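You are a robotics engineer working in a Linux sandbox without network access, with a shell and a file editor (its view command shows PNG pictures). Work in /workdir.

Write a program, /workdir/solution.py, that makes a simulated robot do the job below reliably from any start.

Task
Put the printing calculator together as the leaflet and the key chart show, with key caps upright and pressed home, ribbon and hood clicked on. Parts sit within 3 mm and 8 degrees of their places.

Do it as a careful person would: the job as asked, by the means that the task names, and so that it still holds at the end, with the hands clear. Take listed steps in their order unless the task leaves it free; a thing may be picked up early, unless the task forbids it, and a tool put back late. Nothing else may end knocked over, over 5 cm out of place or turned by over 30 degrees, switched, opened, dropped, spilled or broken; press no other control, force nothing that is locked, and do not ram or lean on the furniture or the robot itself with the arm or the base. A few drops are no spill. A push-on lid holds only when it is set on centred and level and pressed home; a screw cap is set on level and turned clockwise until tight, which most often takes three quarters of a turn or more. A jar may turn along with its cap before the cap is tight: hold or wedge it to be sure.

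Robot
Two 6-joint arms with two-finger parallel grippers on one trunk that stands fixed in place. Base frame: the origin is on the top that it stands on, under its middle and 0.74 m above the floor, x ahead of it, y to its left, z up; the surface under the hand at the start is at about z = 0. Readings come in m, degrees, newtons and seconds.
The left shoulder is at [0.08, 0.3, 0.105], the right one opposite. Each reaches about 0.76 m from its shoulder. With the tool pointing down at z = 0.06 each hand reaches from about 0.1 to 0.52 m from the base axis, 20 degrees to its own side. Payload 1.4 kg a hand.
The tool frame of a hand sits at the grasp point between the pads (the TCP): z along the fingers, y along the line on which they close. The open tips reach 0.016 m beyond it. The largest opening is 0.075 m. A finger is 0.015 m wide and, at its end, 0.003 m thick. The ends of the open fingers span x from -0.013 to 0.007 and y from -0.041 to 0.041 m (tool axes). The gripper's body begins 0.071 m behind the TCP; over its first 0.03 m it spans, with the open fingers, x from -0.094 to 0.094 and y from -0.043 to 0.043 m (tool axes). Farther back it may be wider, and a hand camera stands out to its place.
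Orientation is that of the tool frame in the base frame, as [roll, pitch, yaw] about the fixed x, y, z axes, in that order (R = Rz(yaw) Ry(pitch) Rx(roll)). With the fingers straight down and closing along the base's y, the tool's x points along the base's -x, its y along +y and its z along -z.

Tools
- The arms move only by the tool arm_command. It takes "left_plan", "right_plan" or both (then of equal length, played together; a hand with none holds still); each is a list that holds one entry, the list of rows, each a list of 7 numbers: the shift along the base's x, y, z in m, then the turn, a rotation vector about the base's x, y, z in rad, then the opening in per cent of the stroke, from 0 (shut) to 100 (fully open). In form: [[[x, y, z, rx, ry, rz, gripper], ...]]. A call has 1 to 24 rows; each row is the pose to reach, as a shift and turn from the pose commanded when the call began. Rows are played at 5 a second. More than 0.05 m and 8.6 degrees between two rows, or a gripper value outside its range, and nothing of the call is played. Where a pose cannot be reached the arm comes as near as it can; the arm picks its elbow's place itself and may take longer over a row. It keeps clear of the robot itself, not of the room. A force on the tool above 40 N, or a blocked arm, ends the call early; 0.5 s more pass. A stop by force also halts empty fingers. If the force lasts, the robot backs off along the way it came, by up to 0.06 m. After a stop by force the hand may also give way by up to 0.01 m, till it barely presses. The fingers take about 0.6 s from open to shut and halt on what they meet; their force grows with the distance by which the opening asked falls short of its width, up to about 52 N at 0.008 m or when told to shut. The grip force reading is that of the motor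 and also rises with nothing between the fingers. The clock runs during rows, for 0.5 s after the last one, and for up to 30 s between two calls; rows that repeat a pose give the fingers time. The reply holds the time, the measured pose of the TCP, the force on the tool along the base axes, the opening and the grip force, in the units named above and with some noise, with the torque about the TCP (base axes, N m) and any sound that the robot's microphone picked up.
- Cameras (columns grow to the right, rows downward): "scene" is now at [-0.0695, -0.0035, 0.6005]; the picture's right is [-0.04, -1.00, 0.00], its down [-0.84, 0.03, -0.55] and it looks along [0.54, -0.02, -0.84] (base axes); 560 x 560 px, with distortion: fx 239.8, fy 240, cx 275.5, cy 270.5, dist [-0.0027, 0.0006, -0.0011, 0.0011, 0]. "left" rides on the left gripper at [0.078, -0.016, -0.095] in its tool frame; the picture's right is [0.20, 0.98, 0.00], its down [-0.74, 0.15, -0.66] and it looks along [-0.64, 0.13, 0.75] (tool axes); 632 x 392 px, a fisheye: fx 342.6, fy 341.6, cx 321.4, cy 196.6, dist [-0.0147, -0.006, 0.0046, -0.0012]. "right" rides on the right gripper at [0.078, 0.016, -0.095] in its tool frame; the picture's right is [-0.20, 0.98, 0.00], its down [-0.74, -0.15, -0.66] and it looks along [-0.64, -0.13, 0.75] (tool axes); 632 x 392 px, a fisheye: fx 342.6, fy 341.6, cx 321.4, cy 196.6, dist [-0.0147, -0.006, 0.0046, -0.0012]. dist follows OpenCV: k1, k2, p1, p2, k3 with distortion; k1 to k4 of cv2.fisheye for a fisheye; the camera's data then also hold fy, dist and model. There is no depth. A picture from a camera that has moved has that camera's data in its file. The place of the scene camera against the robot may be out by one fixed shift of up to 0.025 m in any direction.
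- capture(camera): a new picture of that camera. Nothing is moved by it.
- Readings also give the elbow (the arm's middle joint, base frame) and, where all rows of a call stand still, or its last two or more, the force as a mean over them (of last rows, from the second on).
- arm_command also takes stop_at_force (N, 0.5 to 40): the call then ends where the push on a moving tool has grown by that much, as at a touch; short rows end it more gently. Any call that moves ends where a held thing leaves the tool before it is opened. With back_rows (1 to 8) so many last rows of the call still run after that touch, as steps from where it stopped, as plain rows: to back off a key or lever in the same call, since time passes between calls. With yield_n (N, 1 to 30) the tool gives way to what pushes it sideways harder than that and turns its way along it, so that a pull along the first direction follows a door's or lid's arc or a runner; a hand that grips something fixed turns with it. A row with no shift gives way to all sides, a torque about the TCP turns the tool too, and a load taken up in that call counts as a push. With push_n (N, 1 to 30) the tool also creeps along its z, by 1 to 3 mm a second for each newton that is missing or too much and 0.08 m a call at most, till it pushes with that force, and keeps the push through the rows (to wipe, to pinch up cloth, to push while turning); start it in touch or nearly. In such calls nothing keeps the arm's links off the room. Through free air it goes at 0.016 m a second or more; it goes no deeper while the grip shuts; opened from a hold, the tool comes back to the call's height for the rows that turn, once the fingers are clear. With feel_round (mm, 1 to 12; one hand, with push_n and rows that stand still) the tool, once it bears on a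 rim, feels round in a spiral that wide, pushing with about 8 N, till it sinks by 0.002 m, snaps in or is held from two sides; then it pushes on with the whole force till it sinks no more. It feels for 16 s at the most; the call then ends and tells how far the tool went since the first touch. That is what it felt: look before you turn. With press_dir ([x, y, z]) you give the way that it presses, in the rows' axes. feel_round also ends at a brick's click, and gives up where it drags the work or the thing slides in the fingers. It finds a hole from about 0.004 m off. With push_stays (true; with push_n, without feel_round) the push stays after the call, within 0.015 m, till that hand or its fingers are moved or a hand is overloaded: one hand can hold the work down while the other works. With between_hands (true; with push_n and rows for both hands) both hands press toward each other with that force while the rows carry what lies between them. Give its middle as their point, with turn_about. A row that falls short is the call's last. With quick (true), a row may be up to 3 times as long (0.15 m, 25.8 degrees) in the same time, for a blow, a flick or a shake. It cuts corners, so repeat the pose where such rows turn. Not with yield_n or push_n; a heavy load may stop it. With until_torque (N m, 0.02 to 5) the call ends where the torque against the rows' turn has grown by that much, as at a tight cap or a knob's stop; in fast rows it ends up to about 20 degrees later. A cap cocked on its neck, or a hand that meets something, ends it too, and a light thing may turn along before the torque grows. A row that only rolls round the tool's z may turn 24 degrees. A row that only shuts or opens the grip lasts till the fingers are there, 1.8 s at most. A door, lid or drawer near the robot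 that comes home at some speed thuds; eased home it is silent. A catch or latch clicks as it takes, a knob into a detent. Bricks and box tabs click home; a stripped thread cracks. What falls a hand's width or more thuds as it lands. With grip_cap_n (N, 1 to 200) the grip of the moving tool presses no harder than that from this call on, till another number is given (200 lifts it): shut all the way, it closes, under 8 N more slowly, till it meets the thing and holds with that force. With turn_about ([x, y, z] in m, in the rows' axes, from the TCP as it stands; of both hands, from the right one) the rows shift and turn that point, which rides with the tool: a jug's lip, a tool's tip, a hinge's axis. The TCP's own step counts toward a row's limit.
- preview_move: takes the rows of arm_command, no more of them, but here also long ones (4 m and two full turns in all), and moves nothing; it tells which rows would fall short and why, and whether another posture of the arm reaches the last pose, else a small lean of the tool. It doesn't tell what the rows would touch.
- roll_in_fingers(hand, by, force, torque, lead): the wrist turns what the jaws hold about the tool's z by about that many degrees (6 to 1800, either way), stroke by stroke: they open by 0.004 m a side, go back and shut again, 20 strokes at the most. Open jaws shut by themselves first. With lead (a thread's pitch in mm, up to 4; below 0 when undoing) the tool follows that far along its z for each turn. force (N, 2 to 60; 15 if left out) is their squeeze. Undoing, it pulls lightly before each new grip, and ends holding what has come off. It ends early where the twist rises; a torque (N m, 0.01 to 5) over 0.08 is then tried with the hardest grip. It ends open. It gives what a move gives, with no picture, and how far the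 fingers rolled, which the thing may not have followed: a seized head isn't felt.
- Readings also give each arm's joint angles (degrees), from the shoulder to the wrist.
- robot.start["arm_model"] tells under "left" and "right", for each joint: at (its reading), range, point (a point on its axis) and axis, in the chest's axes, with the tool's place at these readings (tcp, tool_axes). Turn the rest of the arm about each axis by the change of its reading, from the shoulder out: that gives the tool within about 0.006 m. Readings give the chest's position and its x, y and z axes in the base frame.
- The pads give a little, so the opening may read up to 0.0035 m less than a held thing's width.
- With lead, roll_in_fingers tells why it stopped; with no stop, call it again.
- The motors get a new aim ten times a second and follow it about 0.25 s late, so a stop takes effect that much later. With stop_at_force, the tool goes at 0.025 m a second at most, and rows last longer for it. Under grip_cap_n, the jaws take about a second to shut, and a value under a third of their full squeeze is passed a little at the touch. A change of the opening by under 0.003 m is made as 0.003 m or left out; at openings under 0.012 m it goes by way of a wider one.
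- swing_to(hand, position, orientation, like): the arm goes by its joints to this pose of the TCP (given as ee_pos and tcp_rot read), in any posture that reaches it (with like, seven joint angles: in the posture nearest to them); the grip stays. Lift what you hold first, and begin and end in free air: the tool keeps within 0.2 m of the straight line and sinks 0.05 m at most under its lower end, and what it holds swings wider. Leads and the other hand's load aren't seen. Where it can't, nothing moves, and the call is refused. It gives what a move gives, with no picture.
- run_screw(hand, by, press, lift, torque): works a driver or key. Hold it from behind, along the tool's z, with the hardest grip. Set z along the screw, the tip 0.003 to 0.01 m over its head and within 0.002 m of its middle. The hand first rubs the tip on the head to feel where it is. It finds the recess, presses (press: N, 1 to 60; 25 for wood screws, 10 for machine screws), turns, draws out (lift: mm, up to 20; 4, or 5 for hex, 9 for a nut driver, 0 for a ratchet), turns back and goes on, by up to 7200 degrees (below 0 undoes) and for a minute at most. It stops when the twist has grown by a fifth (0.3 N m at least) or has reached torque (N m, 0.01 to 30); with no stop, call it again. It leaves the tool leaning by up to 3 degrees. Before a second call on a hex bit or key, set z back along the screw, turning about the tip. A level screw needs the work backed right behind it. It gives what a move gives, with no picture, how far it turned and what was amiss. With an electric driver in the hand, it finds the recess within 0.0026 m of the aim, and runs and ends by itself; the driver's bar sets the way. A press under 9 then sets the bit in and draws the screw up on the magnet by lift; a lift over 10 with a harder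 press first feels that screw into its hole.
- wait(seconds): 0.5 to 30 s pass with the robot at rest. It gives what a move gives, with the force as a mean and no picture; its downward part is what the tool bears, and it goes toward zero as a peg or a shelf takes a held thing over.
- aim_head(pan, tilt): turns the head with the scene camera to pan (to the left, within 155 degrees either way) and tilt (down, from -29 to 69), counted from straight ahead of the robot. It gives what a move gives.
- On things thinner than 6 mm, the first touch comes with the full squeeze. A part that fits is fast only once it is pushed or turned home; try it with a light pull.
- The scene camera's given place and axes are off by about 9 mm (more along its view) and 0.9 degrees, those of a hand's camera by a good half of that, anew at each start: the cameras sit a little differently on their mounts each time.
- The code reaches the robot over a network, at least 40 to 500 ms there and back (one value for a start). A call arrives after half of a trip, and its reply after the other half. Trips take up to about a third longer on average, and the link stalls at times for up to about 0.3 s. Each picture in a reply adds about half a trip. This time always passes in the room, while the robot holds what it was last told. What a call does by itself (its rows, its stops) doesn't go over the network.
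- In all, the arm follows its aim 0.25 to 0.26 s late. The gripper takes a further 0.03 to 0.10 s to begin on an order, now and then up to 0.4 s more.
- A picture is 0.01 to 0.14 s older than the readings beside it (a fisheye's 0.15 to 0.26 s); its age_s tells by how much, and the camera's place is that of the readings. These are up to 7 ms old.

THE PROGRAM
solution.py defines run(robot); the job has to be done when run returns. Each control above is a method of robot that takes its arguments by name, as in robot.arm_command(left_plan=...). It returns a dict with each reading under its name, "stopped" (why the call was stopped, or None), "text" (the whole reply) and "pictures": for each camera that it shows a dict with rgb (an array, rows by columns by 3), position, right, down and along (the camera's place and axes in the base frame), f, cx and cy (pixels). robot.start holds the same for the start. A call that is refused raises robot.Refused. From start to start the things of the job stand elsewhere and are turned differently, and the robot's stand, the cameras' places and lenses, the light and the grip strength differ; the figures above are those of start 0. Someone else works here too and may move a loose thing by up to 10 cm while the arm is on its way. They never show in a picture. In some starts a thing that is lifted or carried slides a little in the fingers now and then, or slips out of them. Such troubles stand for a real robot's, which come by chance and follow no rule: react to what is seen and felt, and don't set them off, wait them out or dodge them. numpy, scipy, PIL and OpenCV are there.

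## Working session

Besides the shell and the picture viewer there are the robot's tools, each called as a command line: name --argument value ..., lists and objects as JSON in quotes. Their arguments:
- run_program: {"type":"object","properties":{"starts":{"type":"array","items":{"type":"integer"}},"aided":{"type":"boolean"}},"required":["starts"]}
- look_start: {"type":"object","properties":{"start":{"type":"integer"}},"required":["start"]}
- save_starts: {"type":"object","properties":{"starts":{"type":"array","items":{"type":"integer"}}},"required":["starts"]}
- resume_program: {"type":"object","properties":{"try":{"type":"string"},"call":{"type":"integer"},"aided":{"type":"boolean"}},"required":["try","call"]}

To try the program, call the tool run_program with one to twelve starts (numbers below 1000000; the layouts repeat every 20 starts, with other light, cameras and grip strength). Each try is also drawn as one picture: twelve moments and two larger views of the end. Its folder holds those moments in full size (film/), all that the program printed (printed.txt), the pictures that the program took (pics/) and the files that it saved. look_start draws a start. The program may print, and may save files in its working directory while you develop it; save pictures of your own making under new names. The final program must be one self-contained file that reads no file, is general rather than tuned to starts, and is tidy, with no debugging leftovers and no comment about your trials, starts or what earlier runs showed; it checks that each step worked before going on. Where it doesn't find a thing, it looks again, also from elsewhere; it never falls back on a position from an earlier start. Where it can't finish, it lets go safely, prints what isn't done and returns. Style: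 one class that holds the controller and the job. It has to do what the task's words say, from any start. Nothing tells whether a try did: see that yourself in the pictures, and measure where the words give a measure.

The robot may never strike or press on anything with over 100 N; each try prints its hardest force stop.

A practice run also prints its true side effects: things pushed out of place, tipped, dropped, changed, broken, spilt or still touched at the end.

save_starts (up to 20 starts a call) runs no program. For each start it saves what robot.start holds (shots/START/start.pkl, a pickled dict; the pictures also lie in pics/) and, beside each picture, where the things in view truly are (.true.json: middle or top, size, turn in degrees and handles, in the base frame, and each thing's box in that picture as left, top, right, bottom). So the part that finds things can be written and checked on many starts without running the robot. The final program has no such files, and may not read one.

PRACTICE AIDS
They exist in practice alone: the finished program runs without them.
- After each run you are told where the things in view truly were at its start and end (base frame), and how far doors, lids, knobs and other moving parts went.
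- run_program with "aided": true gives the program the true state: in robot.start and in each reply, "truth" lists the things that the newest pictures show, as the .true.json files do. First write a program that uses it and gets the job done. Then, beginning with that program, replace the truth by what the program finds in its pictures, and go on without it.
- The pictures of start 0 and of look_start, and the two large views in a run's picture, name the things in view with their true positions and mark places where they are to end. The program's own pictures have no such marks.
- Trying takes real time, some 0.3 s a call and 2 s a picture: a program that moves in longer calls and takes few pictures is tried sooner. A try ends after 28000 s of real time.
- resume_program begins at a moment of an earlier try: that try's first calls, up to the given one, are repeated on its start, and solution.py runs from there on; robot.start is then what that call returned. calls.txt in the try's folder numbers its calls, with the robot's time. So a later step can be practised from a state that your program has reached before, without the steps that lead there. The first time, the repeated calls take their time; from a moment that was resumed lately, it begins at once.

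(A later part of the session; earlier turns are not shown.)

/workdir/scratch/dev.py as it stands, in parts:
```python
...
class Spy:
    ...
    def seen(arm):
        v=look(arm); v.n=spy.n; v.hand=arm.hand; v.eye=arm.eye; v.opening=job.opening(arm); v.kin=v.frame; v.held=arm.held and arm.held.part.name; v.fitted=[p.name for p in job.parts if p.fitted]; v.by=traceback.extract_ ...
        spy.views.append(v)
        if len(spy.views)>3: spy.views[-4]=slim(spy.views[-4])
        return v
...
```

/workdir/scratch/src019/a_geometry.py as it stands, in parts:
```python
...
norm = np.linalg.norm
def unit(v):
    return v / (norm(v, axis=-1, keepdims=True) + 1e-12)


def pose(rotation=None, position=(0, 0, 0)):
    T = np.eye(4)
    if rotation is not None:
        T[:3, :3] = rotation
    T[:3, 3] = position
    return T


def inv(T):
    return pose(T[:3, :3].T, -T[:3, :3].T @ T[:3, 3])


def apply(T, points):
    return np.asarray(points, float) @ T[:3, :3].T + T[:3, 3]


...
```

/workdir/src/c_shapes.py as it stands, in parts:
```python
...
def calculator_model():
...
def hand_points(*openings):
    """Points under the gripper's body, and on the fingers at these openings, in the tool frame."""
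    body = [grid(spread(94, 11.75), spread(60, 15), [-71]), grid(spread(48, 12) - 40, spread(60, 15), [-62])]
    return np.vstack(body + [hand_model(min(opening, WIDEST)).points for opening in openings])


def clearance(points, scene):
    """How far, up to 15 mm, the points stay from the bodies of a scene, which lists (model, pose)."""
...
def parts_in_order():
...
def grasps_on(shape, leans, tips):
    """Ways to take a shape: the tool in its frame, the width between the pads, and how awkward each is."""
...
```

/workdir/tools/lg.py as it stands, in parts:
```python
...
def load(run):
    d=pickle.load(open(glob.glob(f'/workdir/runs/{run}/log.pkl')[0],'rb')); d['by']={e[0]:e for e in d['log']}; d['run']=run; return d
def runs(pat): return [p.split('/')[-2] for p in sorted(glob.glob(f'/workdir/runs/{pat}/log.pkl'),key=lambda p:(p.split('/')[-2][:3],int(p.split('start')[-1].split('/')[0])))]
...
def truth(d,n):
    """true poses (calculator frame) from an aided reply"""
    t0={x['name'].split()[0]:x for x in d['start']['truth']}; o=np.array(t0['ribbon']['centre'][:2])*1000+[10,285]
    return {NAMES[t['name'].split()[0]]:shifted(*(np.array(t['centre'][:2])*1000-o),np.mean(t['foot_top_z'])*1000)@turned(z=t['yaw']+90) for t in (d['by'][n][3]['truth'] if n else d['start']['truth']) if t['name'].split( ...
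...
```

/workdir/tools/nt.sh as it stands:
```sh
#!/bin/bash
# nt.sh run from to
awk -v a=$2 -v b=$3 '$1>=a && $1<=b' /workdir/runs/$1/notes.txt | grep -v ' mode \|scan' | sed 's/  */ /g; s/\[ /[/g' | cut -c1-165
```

```bash
cd /workdir && cat > scratch/k6.py <<'E'
import sys,re; sys.path.insert(0,'/workdir/tools')
from lg import *
P={p.name:p for p in parts_in_order()}
rows=[]
for run in runs('021*')+runs('019*')+runs('017*'):
    d=load(run); load.cache_clear()
    prev=None
    for m in d['views']:
        if m['by']!='watch' or 'located' not in m or len(m['name'])>1: continue
        p=P[m['name']]; T=truth(d,m['n']).get(p.name)
        if T is None: continue
        r=d['by'][m['n']-1][3]; F=r[m['hand']+'_ft_force'][2]
        X=inv(m['frame'])@m['located'].pose; eye=inv(m['frame'])[:3,3]; s=unit(X[:3,3]-eye)
        rows.append((run,m['n'],p.name,(T-p.seat)[:3,3],(X-p.seat)[:3,3],s,F))
pickle.dump(rows,open('scratch/k6.pkl','wb'))
E
python scratch/k6.py; python - <<'E'
import pickle,numpy as np
np.set_printoptions(suppress=True,precision=2,linewidth=200)
R=pickle.load(open('/workdir/scratch/k6.pkl','rb'))
st=[r for r in R if 4<r[3][2]<8.5 and r[6]>2.5]
print(len(st),'true stall z',np.unique([r[3][2] for r in st],return_counts=True))
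for r in st:
    s=r[5]; at=r[4]+s*(r[3][2]-r[4][2])/s[2]
    print(r[0],r[1],r[2],'true',r[3],'vis',r[4],'vis@truez',at[:2],'el %.0f'%np.degrees(np.arccos(-s[2])),r[6])
E
```

```text
95 true stall z (array([4.5, 5.5, 6. , 6.5, 6.5, 7. , 7.5]), array([ 2,  1,  1, 13, 25, 52,  1]))
021_start0 154 9 true [-4.  -1.   6.5] vis [ 0.02 -0.03  3.97] vis@truez [-3.21 -0.56] el 52 5.4
021_start0 156 9 true [-2.  -1.   6.5] vis [-0.77 -0.21  6.17] vis@truez [-1.19 -0.28] el 52 4.8
021_start0 178 - true [-4. -1.  7.] vis [-0.69 -0.77  5.15] vis@truez [-3.78 -1.2 ] el 59 5.0
021_start0 180 - true [-2. -1.  7.] vis [ 0.04 -0.65  5.85] vis@truez [-1.87 -0.93] el 59 5.5
021_start0 182 - true [-2. -1.  7.] vis [-0.81 -0.99  6.17] vis@truez [-2.16 -1.19] el 59 3.5
021_start0 204 4 true [-3. -2.  7.] vis [-0.18 -1.69  3.71] vis@truez [-3.28 -2.25] el 44 6.5
021_start0 226 5 true [-2.   0.   6.5] vis [-0.03  0.29  4.65] vis@truez [-1.77 -0.04] el 44 5.4
021_start1 199 9 true [-2. -1.  7.] vis [ 0.09 -0.58  5.34] vis@truez [-2.31 -0.75] el 55 4.6
021_start1 201 9 true [-2. -1.  7.] vis [-0.7  -0.63  6.09] vis@truez [-2.   -0.75] el 55 6.4
021_start1 223 - true [ 0.  -3.   6.5] vis [ 0.12 -1.38  8.17] vis@truez [ 0.33 -3.91] el 57 4.1
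021_start1 225 - true [1.  3.  6.5] vis [1.   0.85 5.86] vis@truez [0.91 1.79] el 56 5.5
021_start1 596 2 true [-1.   2.   6.5] vis [0.41 1.24 5.12] vis@truez [-0.85  1.54] el 43 7.9
021_start6 112 7 true [-2.  -3.   6.5] vis [ 0.38 -2.2   4.25] vis@truez [-1.72 -2.57] el 44 6.9
021_start6 135 8 true [-1.  2.  7.] vis [0.61 2.28 6.03] vis@truez [-1.01  2.51] el 59 3.9
021_start6 137 8 true [-2.  0.  7.] vis [-0.3  -0.19  6.  ] vis@truez [-1.93  0.06] el 59 4.4
021_start6 139 8 true [-2.  0.  7.] vis [-0.31 -0.33  6.09] vis@truez [-1.77 -0.11] el 58 3.6
021_start6 141 8 true [-2.  0.  7.] vis [-0.05 -0.27  6.  ] vis@truez [-1.67 -0.03] el 59 5.0
021_start6 164 9 true [-2.  -2.   6.5] vis [-0.25 -0.97  4.93] vis@truez [-1.91 -1.28] el 47 7.0
021_start6 251 - true [-3.  -1.   6.5] vis [-0.15 -0.62  4.16] vis@truez [-2.74 -1.11] el 48 6.9
021_start14 187 8 true [-2.   0.   6.5] vis [-0.31 -0.01  4.26] vis@truez [-2.08  0.27] el 39 8.5
021_start14 195 8 true [ 3.  -1.   7.5] vis [ 1.35 -0.04 10.29] vis@truez [ 3.41 -0.36] el 37 6.7
021_start14 197 8 true [-1.  1.  7.] vis [-0.96  0.62  6.22] vis@truez [-1.51  0.71] el 36 6.3
021_start14 199 8 true [0.  0.  4.5] vis [0.48 0.24 3.59] vis@truez [-0.18  0.35] el 36 3.9
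021_start14 203 8 true [1.  0.  4.5] vis [-1.12  0.45  5.63] vis@truez [-0.28  0.3 ] el 37 5.7
021_start14 205 8 true [ 2.  -1.   6.5] vis [ 0.37 -0.06  8.08] vis@truez [ 1.69 -0.28] el 40 7.6
021_start14 215 8 true [ 3.  -3.   6.5] vis [-0.39 -1.36  9.11] vis@truez [ 1.74 -1.75] el 40 7.5
021_start14 249 9 true [-2. -1.  7.] vis [ 0.22 -0.88  5.83] vis@truez [-2.21 -1.31] el 65 4.1
021_start14 251 9 true [-2. -1.  7.] vis [ 0.23 -0.56  5.99] vis@truez [-1.83 -0.93] el 64 3.9
021_start14 253 9 true [-2.  0.  7.] vis [-0.35  0.09  6.06] vis@truez [-2.28 -0.25] el 64 4.3
021_start14 255 9 true [-2. -1.  7.] vis [ 0.57 -0.06  5.93] vis@truez [-1.6  -0.47] el 64 3.7
021_start14 257 9 true [-2. -1.  7.] vis [-0.11 -0.56  5.91] vis@truez [-2.31 -0.97] el 64 4.5
021_start14 259 9 true [-2.  0.  7.] vis [0.09 0.6  5.99] vis@truez [-1.98  0.22] el 64 3.2
021_start14 305 4 true [-2.  -1.   6.5] vis [-0.09 -0.22  4.46] vis@truez [-2.24 -0.68] el 47 5.4
019_start2 336 2 true [-4.   2.   6.5] vis [-2.56  1.93  5.08] vis@truez [-3.93  2.18] el 44 6.5
019_start2 338 2 true [ 0.  -1.   6.5] vis [ 0.99 -0.7   6.85] vis@truez [ 1.33 -0.76] el 44 6.2
019_start2 364 2 true [-3.   1.   5.5] vis [-1.94  0.23  4.45] vis@truez [-3.03  0.43] el 47 5.4
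019_start3 141 8 true [-4.  1.  7.] vis [0.18 0.43 4.98] vis@truez [-4.42  1.  ] el 66 4.4
019_start3 143 8 true [-2.  1.  7.] vis [-0.22  0.49  6.  ] vis@truez [-2.41  0.76] el 66 4.0
019_start3 147 8 true [-2.  0.  7.] vis [0.22 0.11 6.04] vis@truez [-1.94  0.39] el 66 3.3
019_start3 149 8 true [-2.  0.  7.] vis [-0.22 -0.04  5.97] vis@truez [-2.51  0.29] el 66 2.6
019_start3 172 9 true [-2.   0.   6.5] vis [0.48 0.49 3.64] vis@truez [-2.47  0.12] el 46 6.1
019_start3 216 4 true [-2.   0.   6.5] vis [0.95 0.45 3.78] vis@truez [-1.85  0.06] el 46 6.5
019_start3 238 5 true [-2.  -2.   6.5] vis [ 0.91 -1.78  3.85] vis@truez [-1.71 -2.11] el 45 8.1
019_start3 261 6 true [-1.  1.  6.] vis [0.77 0.68 4.85] vis@truez [-0.92  0.91] el 56 2.9
019_start3 325 2 true [-2.  0.  7.] vis [ 0.96 -0.06  4.41] vis@truez [-2.93  0.41] el 57 4.3
019_start3 327 2 true [-2.  0.  7.] vis [-0.69 -0.17  6.11] vis@truez [-2.03  0.  ] el 57 4.7
019_start7 299 1 true [-2.  -1.   6.5] vis [ 0.51 -1.08  3.85] vis@truez [-2.14 -1.43] el 45 7.8
019_start9 175 - true [-3. -2.  7.] vis [-0.45 -1.71  4.5 ] vis@truez [-2.92 -2.06] el 45 5.8
019_start9 199 4 true [-2. -1.  7.] vis [ 0.21 -0.73  4.21] vis@truez [-2.58 -1.1 ] el 45 8.9
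019_start9 221 5 true [-3.  -1.   6.5] vis [0.84 0.02 3.06] vis@truez [-2.65 -0.48] el 46 8.0
019_start9 245 6 true [-3.   1.   6.5] vis [0.64 0.57 4.09] vis@truez [-2.93  1.06] el 56 4.5
019_start9 409 0 true [-2.   0.   6.5] vis [-1.15  0.34  5.16] vis@truez [-2.02  0.19] el 33 8.6
019_start9 423 0 true [-2.  0.  7.] vis [-1.68 -0.44  5.89] vis@truez [-2.39 -0.57] el 33 8.2
019_start9 456 0 true [0. 2. 7.] vis [0.01 0.28 3.78] vis@truez [-0.4   2.43] el 34 10.4
017_start3 157 8 true [-4.   2.   6.5] vis [-1.97  1.62  6.04] vis@truez [-3.02  1.75] el 67 3.9
017_start3 159 8 true [-2.  0.  7.] vis [0.27 0.12 6.01] vis@truez [-1.86  0.43] el 65 2.9
017_start3 161 8 true [-3.  0.  7.] vis [-1.37 -0.15  6.  ] vis@truez [-3.49  0.16] el 65 3.1
017_start3 184 9 true [-2. -1.  7.] vis [-1.38 -0.97  6.03] vis@truez [-2.38 -1.1 ] el 46 8.0
017_start3 224 4 true [-2.   0.   6.5] vis [0.91 0.34 3.21] vis@truez [-2.53 -0.14] el 46 6.3
017_start4 237 6 true [-3.   1.   6.5] vis [-2.28  1.52  5.99] vis@truez [-2.84  1.59] el 48 5.0
017_start6 160 7 true [-3.  -2.   6.5] vis [-1.84 -1.96  6.08] vis@truez [-2.28 -2.03] el 47 6.4
017_start6 202 9 true [-3. -2.  7.] vis [-1.4  -1.73  6.06] vis@truez [-2.49 -1.91] el 50 4.6
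017_start6 223 - true [-2.  -1.   6.5] vis [-1.36 -1.04  6.07] vis@truez [-1.82 -1.13] el 48 7.1
017_start6 244 4 true [-2.  -1.   6.5] vis [-1.41 -1.38  6.1 ] vis@truez [-1.84 -1.46] el 48 6.0
017_start6 346 2 true [-2.  0.  7.] vis [-1.36 -0.03  6.03] vis@truez [-2.46  0.16] el 49 6.1
017_start6 387 T true [ 1.  -2.   6.5] vis [ 1.9  -1.71  5.98] vis@truez [ 1.36 -1.81] el 47 7.8
017_start7 168 - true [-3.  -1.   6.5] vis [-1.94 -1.22  6.09] vis@truez [-2.36 -1.27] el 46 4.7
017_start8 127 8 true [-3.   1.   6.5] vis [-2.1   1.52  6.19] vis@truez [-2.57  1.59] el 57 3.8
017_start8 129 8 true [-2.  0.  7.] vis [-0.48  0.35  6.01] vis@truez [-1.96  0.55] el 56 4.6
017_start8 151 9 true [-3.  -1.   6.5] vis [-2.31 -0.98  6.01] vis@truez [-2.84 -1.09] el 48 7.2
017_start8 191 4 true [-2.  -1.   6.5] vis [ 1.18 -0.14  3.45] vis@truez [-2.24 -0.81] el 49 7.0
017_start8 212 5 true [-2.  -1.   6.5] vis [-1.47 -0.91  6.26] vis@truez [-1.74 -0.96] el 48 6.4
017_start8 234 6 true [-3.  1.  7.] vis [-2.05  1.6   6.1 ] vis@truez [-3.01  1.75] el 47 5.3
017_start8 297 2 true [-3.  1.  7.] vis [0.61 0.69 3.51] vis@truez [-3.26  1.34] el 48 3.0
017_start8 301 2 true [-3.   1.   6.5] vis [0.31 0.25 3.3 ] vis@truez [-3.27  0.9 ] el 49 3.8
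017_start8 305 2 true [-4.  1.  7.] vis [-0.61  0.72  3.38] vis@truez [-4.55  1.41] el 48 3.3
017_start8 309 2 true [-3.  0.  7.] vis [ 0.28 -1.08  3.41] vis@truez [-3.74 -0.4 ] el 49 4.9
017_start8 313 2 true [-4.  1.  7.] vis [0.11 0.41 3.51] vis@truez [-3.76  1.07] el 48 3.9
017_start8 317 2 true [-3.  1.  7.] vis [0.8  0.44 3.41] vis@truez [-3.15  1.15] el 48 4.5
017_start8 321 2 true [-5.  0.  7.] vis [-1.04 -0.51  3.38] vis@truez [-4.98  0.18] el 48 6.0
017_start8 325 2 true [-3.  0.  7.] vis [ 0.17 -0.44  3.47] vis@truez [-3.73  0.22] el 48 4.0
017_start8 329 2 true [-3.  0.  7.] vis [ 0.1  -0.62  3.54] vis@truez [-3.73  0.05] el 48 3.6
017_start8 333 2 true [-3.  1.  7.] vis [0.43 0.7  3.48] vis@truez [-3.46  1.36] el 48 3.8
017_start8 337 2 true [-3.  2.  7.] vis [0.1  0.89 3.57] vis@truez [-3.65  1.52] el 48 3.9
017_start8 341 2 true [-4.  0.  7.] vis [-0.96 -0.61  3.42] vis@truez [-4.84  0.07] el 48 3.6
017_start8 363 2 true [-4.  2.  7.] vis [-3.12  1.37  5.89] vis@truez [-4.83  1.63] el 57 4.2
017_start9 188 8 true [-4.  2.  7.] vis [-1.52  1.52  6.01] vis@truez [-3.77  1.79] el 66 4.4
017_start9 192 8 true [-2.  0.  7.] vis [ 0.69 -0.81  6.01] vis@truez [-1.52 -0.52] el 66 2.8
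017_start9 194 8 true [-3.  1.  7.] vis [-0.92  0.35  6.01] vis@truez [-3.09  0.61] el 66 3.6
017_start9 196 8 true [-3.  0.  7.] vis [-1.05 -0.4   6.  ] vis@truez [-3.26 -0.09] el 66 5.5
017_start9 221 9 true [-2. -1.  7.] vis [-1.24 -1.11  5.96] vis@truez [-2.25 -1.25] el 45 8.1
017_start9 263 4 true [-3.   0.   6.5] vis [-0.29  0.74  3.34] vis@truez [-3.44  0.26] el 45 5.9
017_start9 326 + true [-1.  -2.   6.5] vis [-0.23 -2.06  6.03] vis@truez [-0.69 -2.11] el 45 6.4
017_start14 320 3 true [-3. -2.  7.] vis [-1.46 -1.26  6.01] vis@truez [-2.83 -1.53] el 55 4.2
017_start14 344 T true [-2.   1.   6.5] vis [-1.04  1.33  6.1 ] vis@truez [-1.47  1.38] el 47 10.2
```

```bash
cd /workdir && python - <<'E'
import pickle,numpy as np
from collections import defaultdict
np.set_printoptions(suppress=True,precision=1,linewidth=200)
R=pickle.load(open('/workdir/scratch/k6.pkl','rb'))
for r in R:
    if r[0]=='021_start14' and r[2]=='8' : print(r[1],'true',r[3],'vis',r[4],r[6])
G=defaultdict(list); seen=set(); allv=[]
for a,r in zip(R,R[1:]):
    if (r[0],r[2]) in seen or a[2]!=r[2]: continue
    seen.add((r[0],r[2])); e=np.mean([(x[4]-x[3])@x[5] for x in (a,r)]); G[r[0]].append((r[2],e)); allv.append((e,np.degrees(np.arccos(-r[5][2])),r[2]))
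for k,v in G.items(): print(k,' '.join(f'{n}:{e:.1f}' for n,e in v))
e=np.array([a[0] for a in allv]); print(e.mean(),e.std())
for n in '789-456+123T0': x=[a[0] for a in allv if a[2]==n]; print(n,'%.1f %.1f'%(np.mean(x),np.std(x)),end=' | ')
E
```

```text
183 true [ 2.  0. 31.] vis [ 3.   0.3 29.2] 0.0
185 true [-2.  0. 16.] vis [-0.7 -0.5 13.5] 1.0
187 true [-2.   0.   6.5] vis [-0.3 -0.   4.3] 8.5
189 true [0.  0.  2.5] vis [0.1 0.3 1.8] 4.4
193 true [0.  0.  3.5] vis [-1.5  0.5  5.8] 4.3
195 true [ 3.  -1.   7.5] vis [ 1.4 -0.  10.3] 6.7
197 true [-1.  1.  7.] vis [-1.   0.6  6.2] 6.3
199 true [0.  0.  4.5] vis [0.5 0.2 3.6] 3.9
203 true [1.  0.  4.5] vis [-1.1  0.5  5.6] 5.7
205 true [ 2.  -1.   6.5] vis [ 0.4 -0.1  8.1] 7.6
207 true [0. 0. 2.] vis [0.1 0.1 1.6] 1.9
211 true [0.  0.  2.5] vis [0.  0.2 1.9] 2.7
215 true [ 3.  -3.   6.5] vis [-0.4 -1.4  9.1] 7.5
217 true [0. 0. 2.] vis [0.  0.3 1.1] 4.1
021_start0 7:0.6 8:0.9 9:4.1 -:3.7 4:3.7 5:2.5
021_start1 7:0.6 8:1.3 9:2.3 -:-2.0 4:1.6 5:-0.4 6:0.6 +:1.0 1:1.1 2:1.9 3:2.1 T:0.1 0:1.5
021_start6 7:2.9 8:1.2 9:2.3 -:3.7 4:3.9 5:2.9 6:0.6 +:2.7 1:0.8 2:0.6 3:1.6 T:-0.3 0:0.3
021_start14 7:0.9 8:2.4 9:2.6 -:0.9 4:3.1 5:2.6
019_start2 7:2.5 8:0.6 9:2.3 -:2.1 4:-0.3 5:-0.7 6:3.5 +:0.9 1:-1.5 2:1.7 3:-0.1 T:1.5 0:-1.1
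019_start3 7:2.3 8:4.8 9:4.6 -:1.9 4:4.3 5:3.9 6:1.6 +:2.8 1:1.6 2:3.9 3:3.6 T:-0.6 0:0.7
019_start7 7:2.2 8:0.9 9:0.7 -:1.9 4:2.6 5:1.5 6:2.1 +:1.2 1:2.9 2:0.7 3:0.7 T:0.6 0:2.0
019_start9 7:1.7 8:-0.3 9:2.0 -:3.3 4:2.8 5:4.7 6:4.2 +:2.1 1:1.1 2:0.1 3:3.6 T:0.8 0:1.3
017_start2 7:1.9 8:3.4
017_start3 7:1.6 8:5.2 9:3.2 -:1.3 4:4.7 5:3.2 6:0.8 +:3.0 1:1.6 2:2.8 3:1.0 T:0.5
017_start4 7:1.4 8:0.6 9:1.7 -:-1.7 4:1.2 5:1.5 6:3.8 +:2.5 1:-0.2 2:0.1 3:0.1 T:1.0 0:-0.4
017_start6 7:2.8 8:1.4 9:4.2 -:2.5 4:3.9 5:0.6 6:2.6 +:2.0 1:2.0 2:1.8 3:3.7 T:0.0
017_start7 7:3.5 8:1.0 9:0.6 -:2.4 4:2.7 5:3.8
017_start8 7:1.3 8:3.9 9:4.6 -:1.4 4:4.5 5:3.8 6:3.4 +:2.1 1:1.8 2:4.4 3:2.4 T:2.0
017_start9 7:1.3 8:3.4 9:1.9 -:1.3 4:4.4 5:2.8 6:1.0 +:2.4 1:1.6 2:-0.1 3:1.9 T:0.2
017_start14 7:0.0 8:-0.4 9:2.2 -:1.0 4:1.8 5:4.3 6:1.1 +:-0.0 1:3.4 2:0.1 3:2.7 T:3.1 0:0.7
1.8753643322630968 1.462677411800412
7 1.7 0.9 | 8 1.9 1.7 | 9 2.6 1.2 | - 1.6 1.6 | 4 3.0 1.4 | 5 2.5 1.6 | 6 2.1 1.3 | + 1.9 0.9 | 1 1.4 1.2 | 2 1.5 1.5 | 3 2.0 1.3 | T 0.8 1.0 | 0 0.6 1.0 | 
```

```bash
cd /workdir && cat > scratch/k7.py <<'E'
import sys,re; sys.path.insert(0,'/workdir/tools')
from lg import *
P={p.name:p for p in parts_in_order()}
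rows=[]
for run in runs('021*')+runs('019*')+runs('017*'):
    d=load(run); load.cache_clear(); vs=d['views']; seen=set()
    for a,m,m2 in zip(vs,vs[1:],vs[2:]):
        if a['by']!='pick_up' or m['by']!='watch' or m2['by']!='watch' or m['name'] in seen or 'located' not in m2: continue
        seen.add(m['name']); p=P[m['name']]; es=[]
        for w in (m,m2):
            T=truth(d,w['n']).get(p.name)
            if T is None: continue
            X=inv(w['frame'])@w['located'].pose; s=unit(X[:3,3]-inv(w['frame'])[:3,3]); es.append((X-T)[:3,3]@s)
        if not es: continue
        h=a['hand']; r0=d['by'][a['n']-1][3]; r1=d['by'][a['n']+1][3]
        mv=(np.array(r1[h+'_ee_pos'])-r0[h+'_ee_pos'])*1000
        S=inv(a['frame'])@a['located'].pose; s=unit(S[:3,3]-inv(a['frame'])[:3,3])
        rows.append((p.name,np.mean(es),S[2,3]-p.half[2],mv@s,norm(m['located'].pose[:3,3])-norm(a['located'].pose[:3,3]),r0[h+'_ft_force'][2],mv[2]))
import numpy as np
for grp in ('caps','ribbon','hood','roll'):
    A=np.array([r[1:] for r in rows if (r[0]==grp if grp!='caps' else len(r[0])==1)])
    print(grp,len(A),'mean',A.mean(0).round(2),'sd',A.std(0).round(2),'corr',np.corrcoef(A.T)[0].round(2))
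E
python scratch/k7.py
```

```text
caps 172 mean [ 1.87  3.66  0.23 -0.05  0.88 -0.39] sd [1.46 0.97 0.37 0.27 1.22 0.47] corr [ 1.   -0.31  0.04  0.13  0.38  0.21]
ribbon 16 mean [-0.76  4.6   0.28  0.06  0.61 -0.56] sd [0.57 1.02 0.34 0.07 0.58 0.5 ] corr [ 1.   -0.11  0.63 -0.36 -0.03 -0.56]
hood 16 mean [ 0.49  4.45  0.39 -0.29  0.32 -0.52] sd [0.3  0.96 0.56 0.29 0.57 0.51] corr [ 1.    0.2   0.14 -0.21 -0.06 -0.18]
roll 16 mean [-0.5   5.09  0.07 -0.01  0.21 -0.48] sd [1.49 1.04 1.22 0.69 0.4  1.74] corr [ 1.   -0.57  0.79 -0.48  0.05 -0.67]
```

```bash
cd /workdir && python - <<'E'
import sys; sys.path.insert(0,'/workdir/tools')
from lg import *
PL=parts_in_order(); C=calculator_model()
for i,p in enumerate(PL):
    if p.name not in '78-5+20' : continue
    scene=[(C,np.eye(4))]+[(q.model,q.seat) for q in PL[:i]]
    for yaw in (0,90):
      out=[]
      for tip in (1.5,3,4,6):
        for lean in (0,5,10,20):
            for g,w,a in grasps_on(p,[lean],[tip]):
                if abs(a-0.15*lean-0.03*yaw)<1e-6: out.append('%.1f'%clearance(apply(p.seat@g,hand_points(w-2,w+7)),scene)); break
        out.append('|')
      print(p.name,yaw,' '.join(out))
E
```

```text
7 0 1.2 2.3 2.5 2.9 | 1.2 3.3 3.5 3.5 | 1.7 4.2 4.5 4.5 | 2.9 4.2 4.5 4.5 |
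7 90 2.0 2.3 2.5 2.9 | 3.5 3.8 3.5 3.5 | 4.5 4.5 4.5 4.5 | 4.5 4.5 4.5 4.5 |
8 0 1.2 2.3 2.5 2.9 | 1.2 3.3 3.5 3.5 | 1.7 4.2 4.5 4.5 | 2.9 4.2 4.5 4.5 |
8 90 2.0 2.3 2.5 2.9 | 3.5 3.8 3.5 3.5 | 4.5 4.5 4.5 4.5 | 4.5 4.5 4.5 4.5 |
- 0 1.2 2.3 2.5 2.9 | 1.2 3.3 3.5 3.5 | 1.7 4.2 4.5 4.5 | 2.9 4.2 4.5 4.5 |
- 90 2.0 2.3 2.5 2.9 | 3.5 3.8 3.5 3.5 | 4.5 4.5 4.5 4.5 | 4.5 4.5 4.5 4.5 |
5 0 1.2 2.3 2.5 2.9 | 2.2 3.3 3.5 3.5 | 2.2 3.9 4.5 4.5 | 3.6 4.5 4.5 4.5 |
5 90 2.0 2.3 2.5 2.5 | 3.5 3.8 3.5 3.5 | 4.5 4.5 4.5 4.5 | 4.5 4.5 4.5 4.5 |
+ 0 1.2 2.3 2.5 2.9 | 2.2 3.3 3.5 3.5 | 2.2 3.9 4.5 4.5 | 3.6 4.5 4.5 4.5 |
+ 90 2.0 2.3 2.5 2.5 | 3.5 3.8 3.5 3.5 | 4.5 4.5 4.5 4.5 | 4.5 4.5 4.5 4.5 |
2 0 1.2 2.3 2.5 2.9 | 2.2 3.3 3.5 3.5 | 2.2 3.9 4.5 4.5 | 3.6 4.5 4.5 4.5 |
2 90 2.0 2.3 2.5 2.5 | 3.5 3.8 3.5 3.5 | 4.5 4.5 4.5 4.5 | 4.5 4.5 4.5 4.5 |
0 0 1.2 3.3 4.5 7.4 | 2.2 3.3 5.0 8.2 | 2.2 3.9 5.9 8.3 | 3.6 4.9 5.9 9.2 |
0 90 2.0 2.3 2.5 2.5 | 3.5 3.8 3.5 3.5 | 4.5 4.5 4.5 4.5 | 4.5 4.5 4.5 4.5 |
```

```bash
cd /workdir && sed -i "s/ or len(m\['name'\])>1: continue/ or len(m['name'])==1: continue/; s/k6.pkl/k6b.pkl/; s/runs('017\*')/runs('017*')+runs('015*')/" scratch/k6.py && python scratch/k6.py; python - <<'E'
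import pickle,numpy as np
np.set_printoptions(suppress=True,precision=1,linewidth=200)
R=pickle.load(open('/workdir/scratch/k6b.pkl','rb'))
for nm in ('ribbon','hood','roll'):
    print(nm,'home-ish z true',[float(r[3][2]) for r in R if r[2]==nm and r[3][2]<2.1],'vis',np.array([r[4][2] for r in R if r[2]==nm and r[3][2]<2.1]))
    for r in R:
        if r[2]==nm and 2.1<r[3][2]<(12 if nm!='roll' else 22):
            s=r[5]; at=r[4]+s*(r[3][2]-r[4][2])/s[2]
            print(r[0],r[1],r[2],'true',r[3],'vis',r[4],'vis@truez',at[:2],'el %.0f'%np.degrees(np.arccos(-s[2])),r[6])
E
tools/nt.sh 019_start2 30 56
```

```text
ribbon home-ish z true [1.5, 1.5, 2.0, 1.500000000000007, 1.5, 2.0, 1.5, 1.5, 1.5, 2.0, 2.0, 2.0, 1.5, 2.0, 1.5, 2.0, 1.5, 1.5, 2.0, 1.5, 2.0, 2.0, 1.5, 1.5, 1.5, 2.0, 1.5, 1.5, 1.5, 1.5, 1.5, 2.0, 1.5, 2.0, 2.0, 1.5, 1.5, 1.5] vis [1.1 1.8 2.6 0.6 0.6 2.3 1.7 1.9 2.1 2.3 2.3 2.4 2.3 2.3 2.2 2.3 1.9 3.1 3.  2.4 3.1 1.4 2.2 1.7 0.7 2.1 0.8 1.7 1.8 1.  2.  2.3 2.3 2.5 2.3 1.9 2.6 1.6]
021_start14 60 ribbon true [0.  0.  2.5] vis [-0.4  0.2  2.5] vis@truez [-0.4  0.2] el 49 5.0
019_start2 44 ribbon true [2.  1.  7.5] vis [0.9 0.7 7.9] vis@truez [1.2 0.6] el 43 6.5
019_start9 44 ribbon true [-2.  0.  9.] vis [-2.1  0.2  9.3] vis@truez [-1.4  0.1] el 64 0.4
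017_start3 41 ribbon true [0.  0.  2.5] vis [-0.1  0.2  2.5] vis@truez [-0.1  0.2] el 67 1.3
017_start3 45 ribbon true [0. 0. 6.] vis [ 0.2 -0.3  6.4] vis@truez [ 1.  -0.4] el 67 2.3
017_start6 41 ribbon true [ 2.   0.  10.5] vis [ 0.2  0.5 11.8] vis@truez [2.4 0.2] el 59 -0.7
017_start6 47 ribbon true [3.  0.  7.5] vis [ 4.6 -0.   6.6] vis@truez [3.1 0.2] el 61 4.7
017_start6 49 ribbon true [-2.   0.   6.5] vis [ 0.2 -0.2  6.3] vis@truez [-0.1 -0.2] el 60 5.5
017_start6 51 ribbon true [-2.   1.   6.5] vis [-0.5  0.6  6.3] vis@truez [-0.8  0.7] el 60 3.9
017_start6 53 ribbon true [-1.   0.   5.5] vis [-1.6  0.3  6.1] vis@truez [-0.5  0.2] el 60 0.9
017_start6 67 ribbon true [3. 0. 7.] vis [ 4.9 -0.6  6.5] vis@truez [ 4.1 -0.5] el 61 4.8
017_start6 69 ribbon true [-3.   0.   6.5] vis [-0.8 -0.3  6.3] vis@truez [-1.2 -0.2] el 60 4.2
017_start6 71 ribbon true [-3.   0.   6.5] vis [-0.6  0.2  6.3] vis@truez [-1.   0.2] el 60 4.5
017_start6 73 ribbon true [-3.  1.  7.] vis [-0.6  0.5  6.3] vis@truez [-1.8  0.6] el 60 4.3
017_start6 99 ribbon true [0.  0.  5.5] vis [0.3 0.3 6.4] vis@truez [2.6 0. ] el 69 4.8
017_start7 45 ribbon true [0.  0.  2.5] vis [ 0.5 -0.1  2.5] vis@truez [ 0.5 -0.1] el 47 5.1
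017_start8 41 ribbon true [2.  0.  7.5] vis [3.7 0.1 6.5] vis@truez [2.  0.3] el 58 3.8
017_start8 43 ribbon true [-3.  0.  7.] vis [-0.9 -0.7  6.3] vis@truez [-1.9 -0.6] el 56 4.8
017_start9 50 ribbon true [-1.  2.  7.] vis [1.5 2.4 6.4] vis@truez [0.2 2.5] el 66 3.7
017_start9 52 ribbon true [-3. -2.  7.] vis [-0.4 -1.5  6.3] vis@truez [-1.9 -1.4] el 66 3.9
017_start9 54 ribbon true [-2.  0.  7.] vis [ 0.5 -1.   6.3] vis@truez [-1.  -0.8] el 66 3.3
017_start9 56 ribbon true [-2.  1.  7.] vis [0.3 0.8 6.3] vis@truez [-1.3  0.9] el 66 3.2
017_start9 58 ribbon true [-3.  0.  7.] vis [-0.7 -0.1  6.3] vis@truez [-2.2  0. ] el 66 3.4
017_start9 60 ribbon true [-2.  1.  7.] vis [0.6 1.6 6.3] vis@truez [-1.   1.7] el 66 3.6
017_start9 62 ribbon true [-4. -1.  7.] vis [-1.3 -0.6  6.3] vis@truez [-2.8 -0.5] el 66 3.6
017_start9 64 ribbon true [ 0. -2.  7.] vis [ 2.5 -2.1  6.3] vis@truez [ 1. -2.] el 66 3.7
017_start9 66 ribbon true [-5.  2.  7.] vis [-2.6  2.1  6.3] vis@truez [-4.1  2.2] el 66 3.5
017_start9 72 ribbon true [-3.   0.   7.5] vis [-0.5 -0.2  6.4] vis@truez [-3. -0.] el 66 3.3
015_start0 40 ribbon true [ 2. -1.  7.] vis [ 2.7 -0.9  6.3] vis@truez [ 2.1 -0.8] el 44 4.2
015_start3 44 ribbon true [0.  0.  5.5] vis [-0.  -0.4  6.3] vis@truez [ 2.  -0.6] el 67 2.0
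hood home-ish z true [1.5, 1.5, 2.0, 1.5, 1.5, 2.0, 1.5, 1.5, 1.5, 2.0, 1.5, 1.5, 1.5, 1.5, 1.5, 1.0, 1.5, 1.5, 1.5, 1.5, 1.5] vis [0.7 1.5 1.7 0.8 1.  1.9 1.1 1.8 0.7 1.5 1.3 1.5 1.5 0.3 1.6 0.9 1.  1.4 1.4 1.1 0.7]
017_start3 95 hood true [1. 1. 4.] vis [1.4 2.8 3.9] vis@truez [1.3 2.6] el 66 0.4
015_start0 65 hood true [0.  0.  3.5] vis [0.6 0.7 2.4] vis@truez [ 0.5 -0.4] el 46 2.3
roll home-ish z true [0.20000000000000284, 0.7000000000000028, 1.2000000000000028, 1.2000000000000028, 0.7000000000000028, 0.20000000000000284, 0.7000000000000028, 0.7000000000000028, 0.20000000000000284, 0.7000000000000028, 1.7000000000000028, 0.7000000000000028, 0.7000000000000028, 0.7000000000000028, 0.20000000000000284, 1.2000000000000028, 0.20000000000000284, 0.20000000000000284, 0.7000000000000028, 0.20000000000000284, 0.20000000000000284] vis [ 0.3  0.9  1.9  0.6  1.6  1.1 -0.5 -0.   1.6  1.1  2.5  0.3 -0.5  0.6  2.4 -0.1 -0.9  0.6  1.6  0.4 -0.3]
31 == plan ribbon r-0/10 spare 24 merit 42 [-11.33 -289.36 11.89] [0. 0. -0.39]
38 picked q 0.71 0.83 [1.95 1.52 0.17] 55.0
40 off [1.75 -0.59 31.63 0.12 -0.47 0.56] inhand [1.63 0.05 1.27 -0.22] q 0.68 0.80 reg 0.62 273 F [0.1, -0.9, -1.1]
42 off [-0.39 -0.2 16.15 0.41 -0.22 0.86] inhand [1.61 -0.21 1.3 -0.33] q 0.74 0.84 reg 0.60 304 F [1.4, 0.3, 0.4]
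44 off [0.9 0.69 7.88 1.33 -0.96 0.34] inhand [1.6 -0.3 1.25 -0.52] q 0.70 0.83 reg 0.62 327 F [0.8, 1.3, 6.5]
44 felt [2.31 0.4 6.3 ]
46 off [0.42 0.1 0.64 -1.36 0.39 -0.53] inhand [0.74 -0.33 2.82 -0.34] q 0.86 0.85 reg 0.58 335 F [2.4, 1.6, 7.1]
48 pressed False
50 off [0.44 0.07 0.6 -0.29 -0.12 -0.38] inhand [0.71 -0.28 2.77 -0.55] q 0.87 0.83 reg 0.59 339 F [2.5, 1.9, 6.4]
51 # arm_command None ['heard: snap']
51 pressed True
55 sits ribbon True [-0.27 0.04 0.52 0.23 0.49 -0.95] q 0.87 0.83 reg 0.58 321
```

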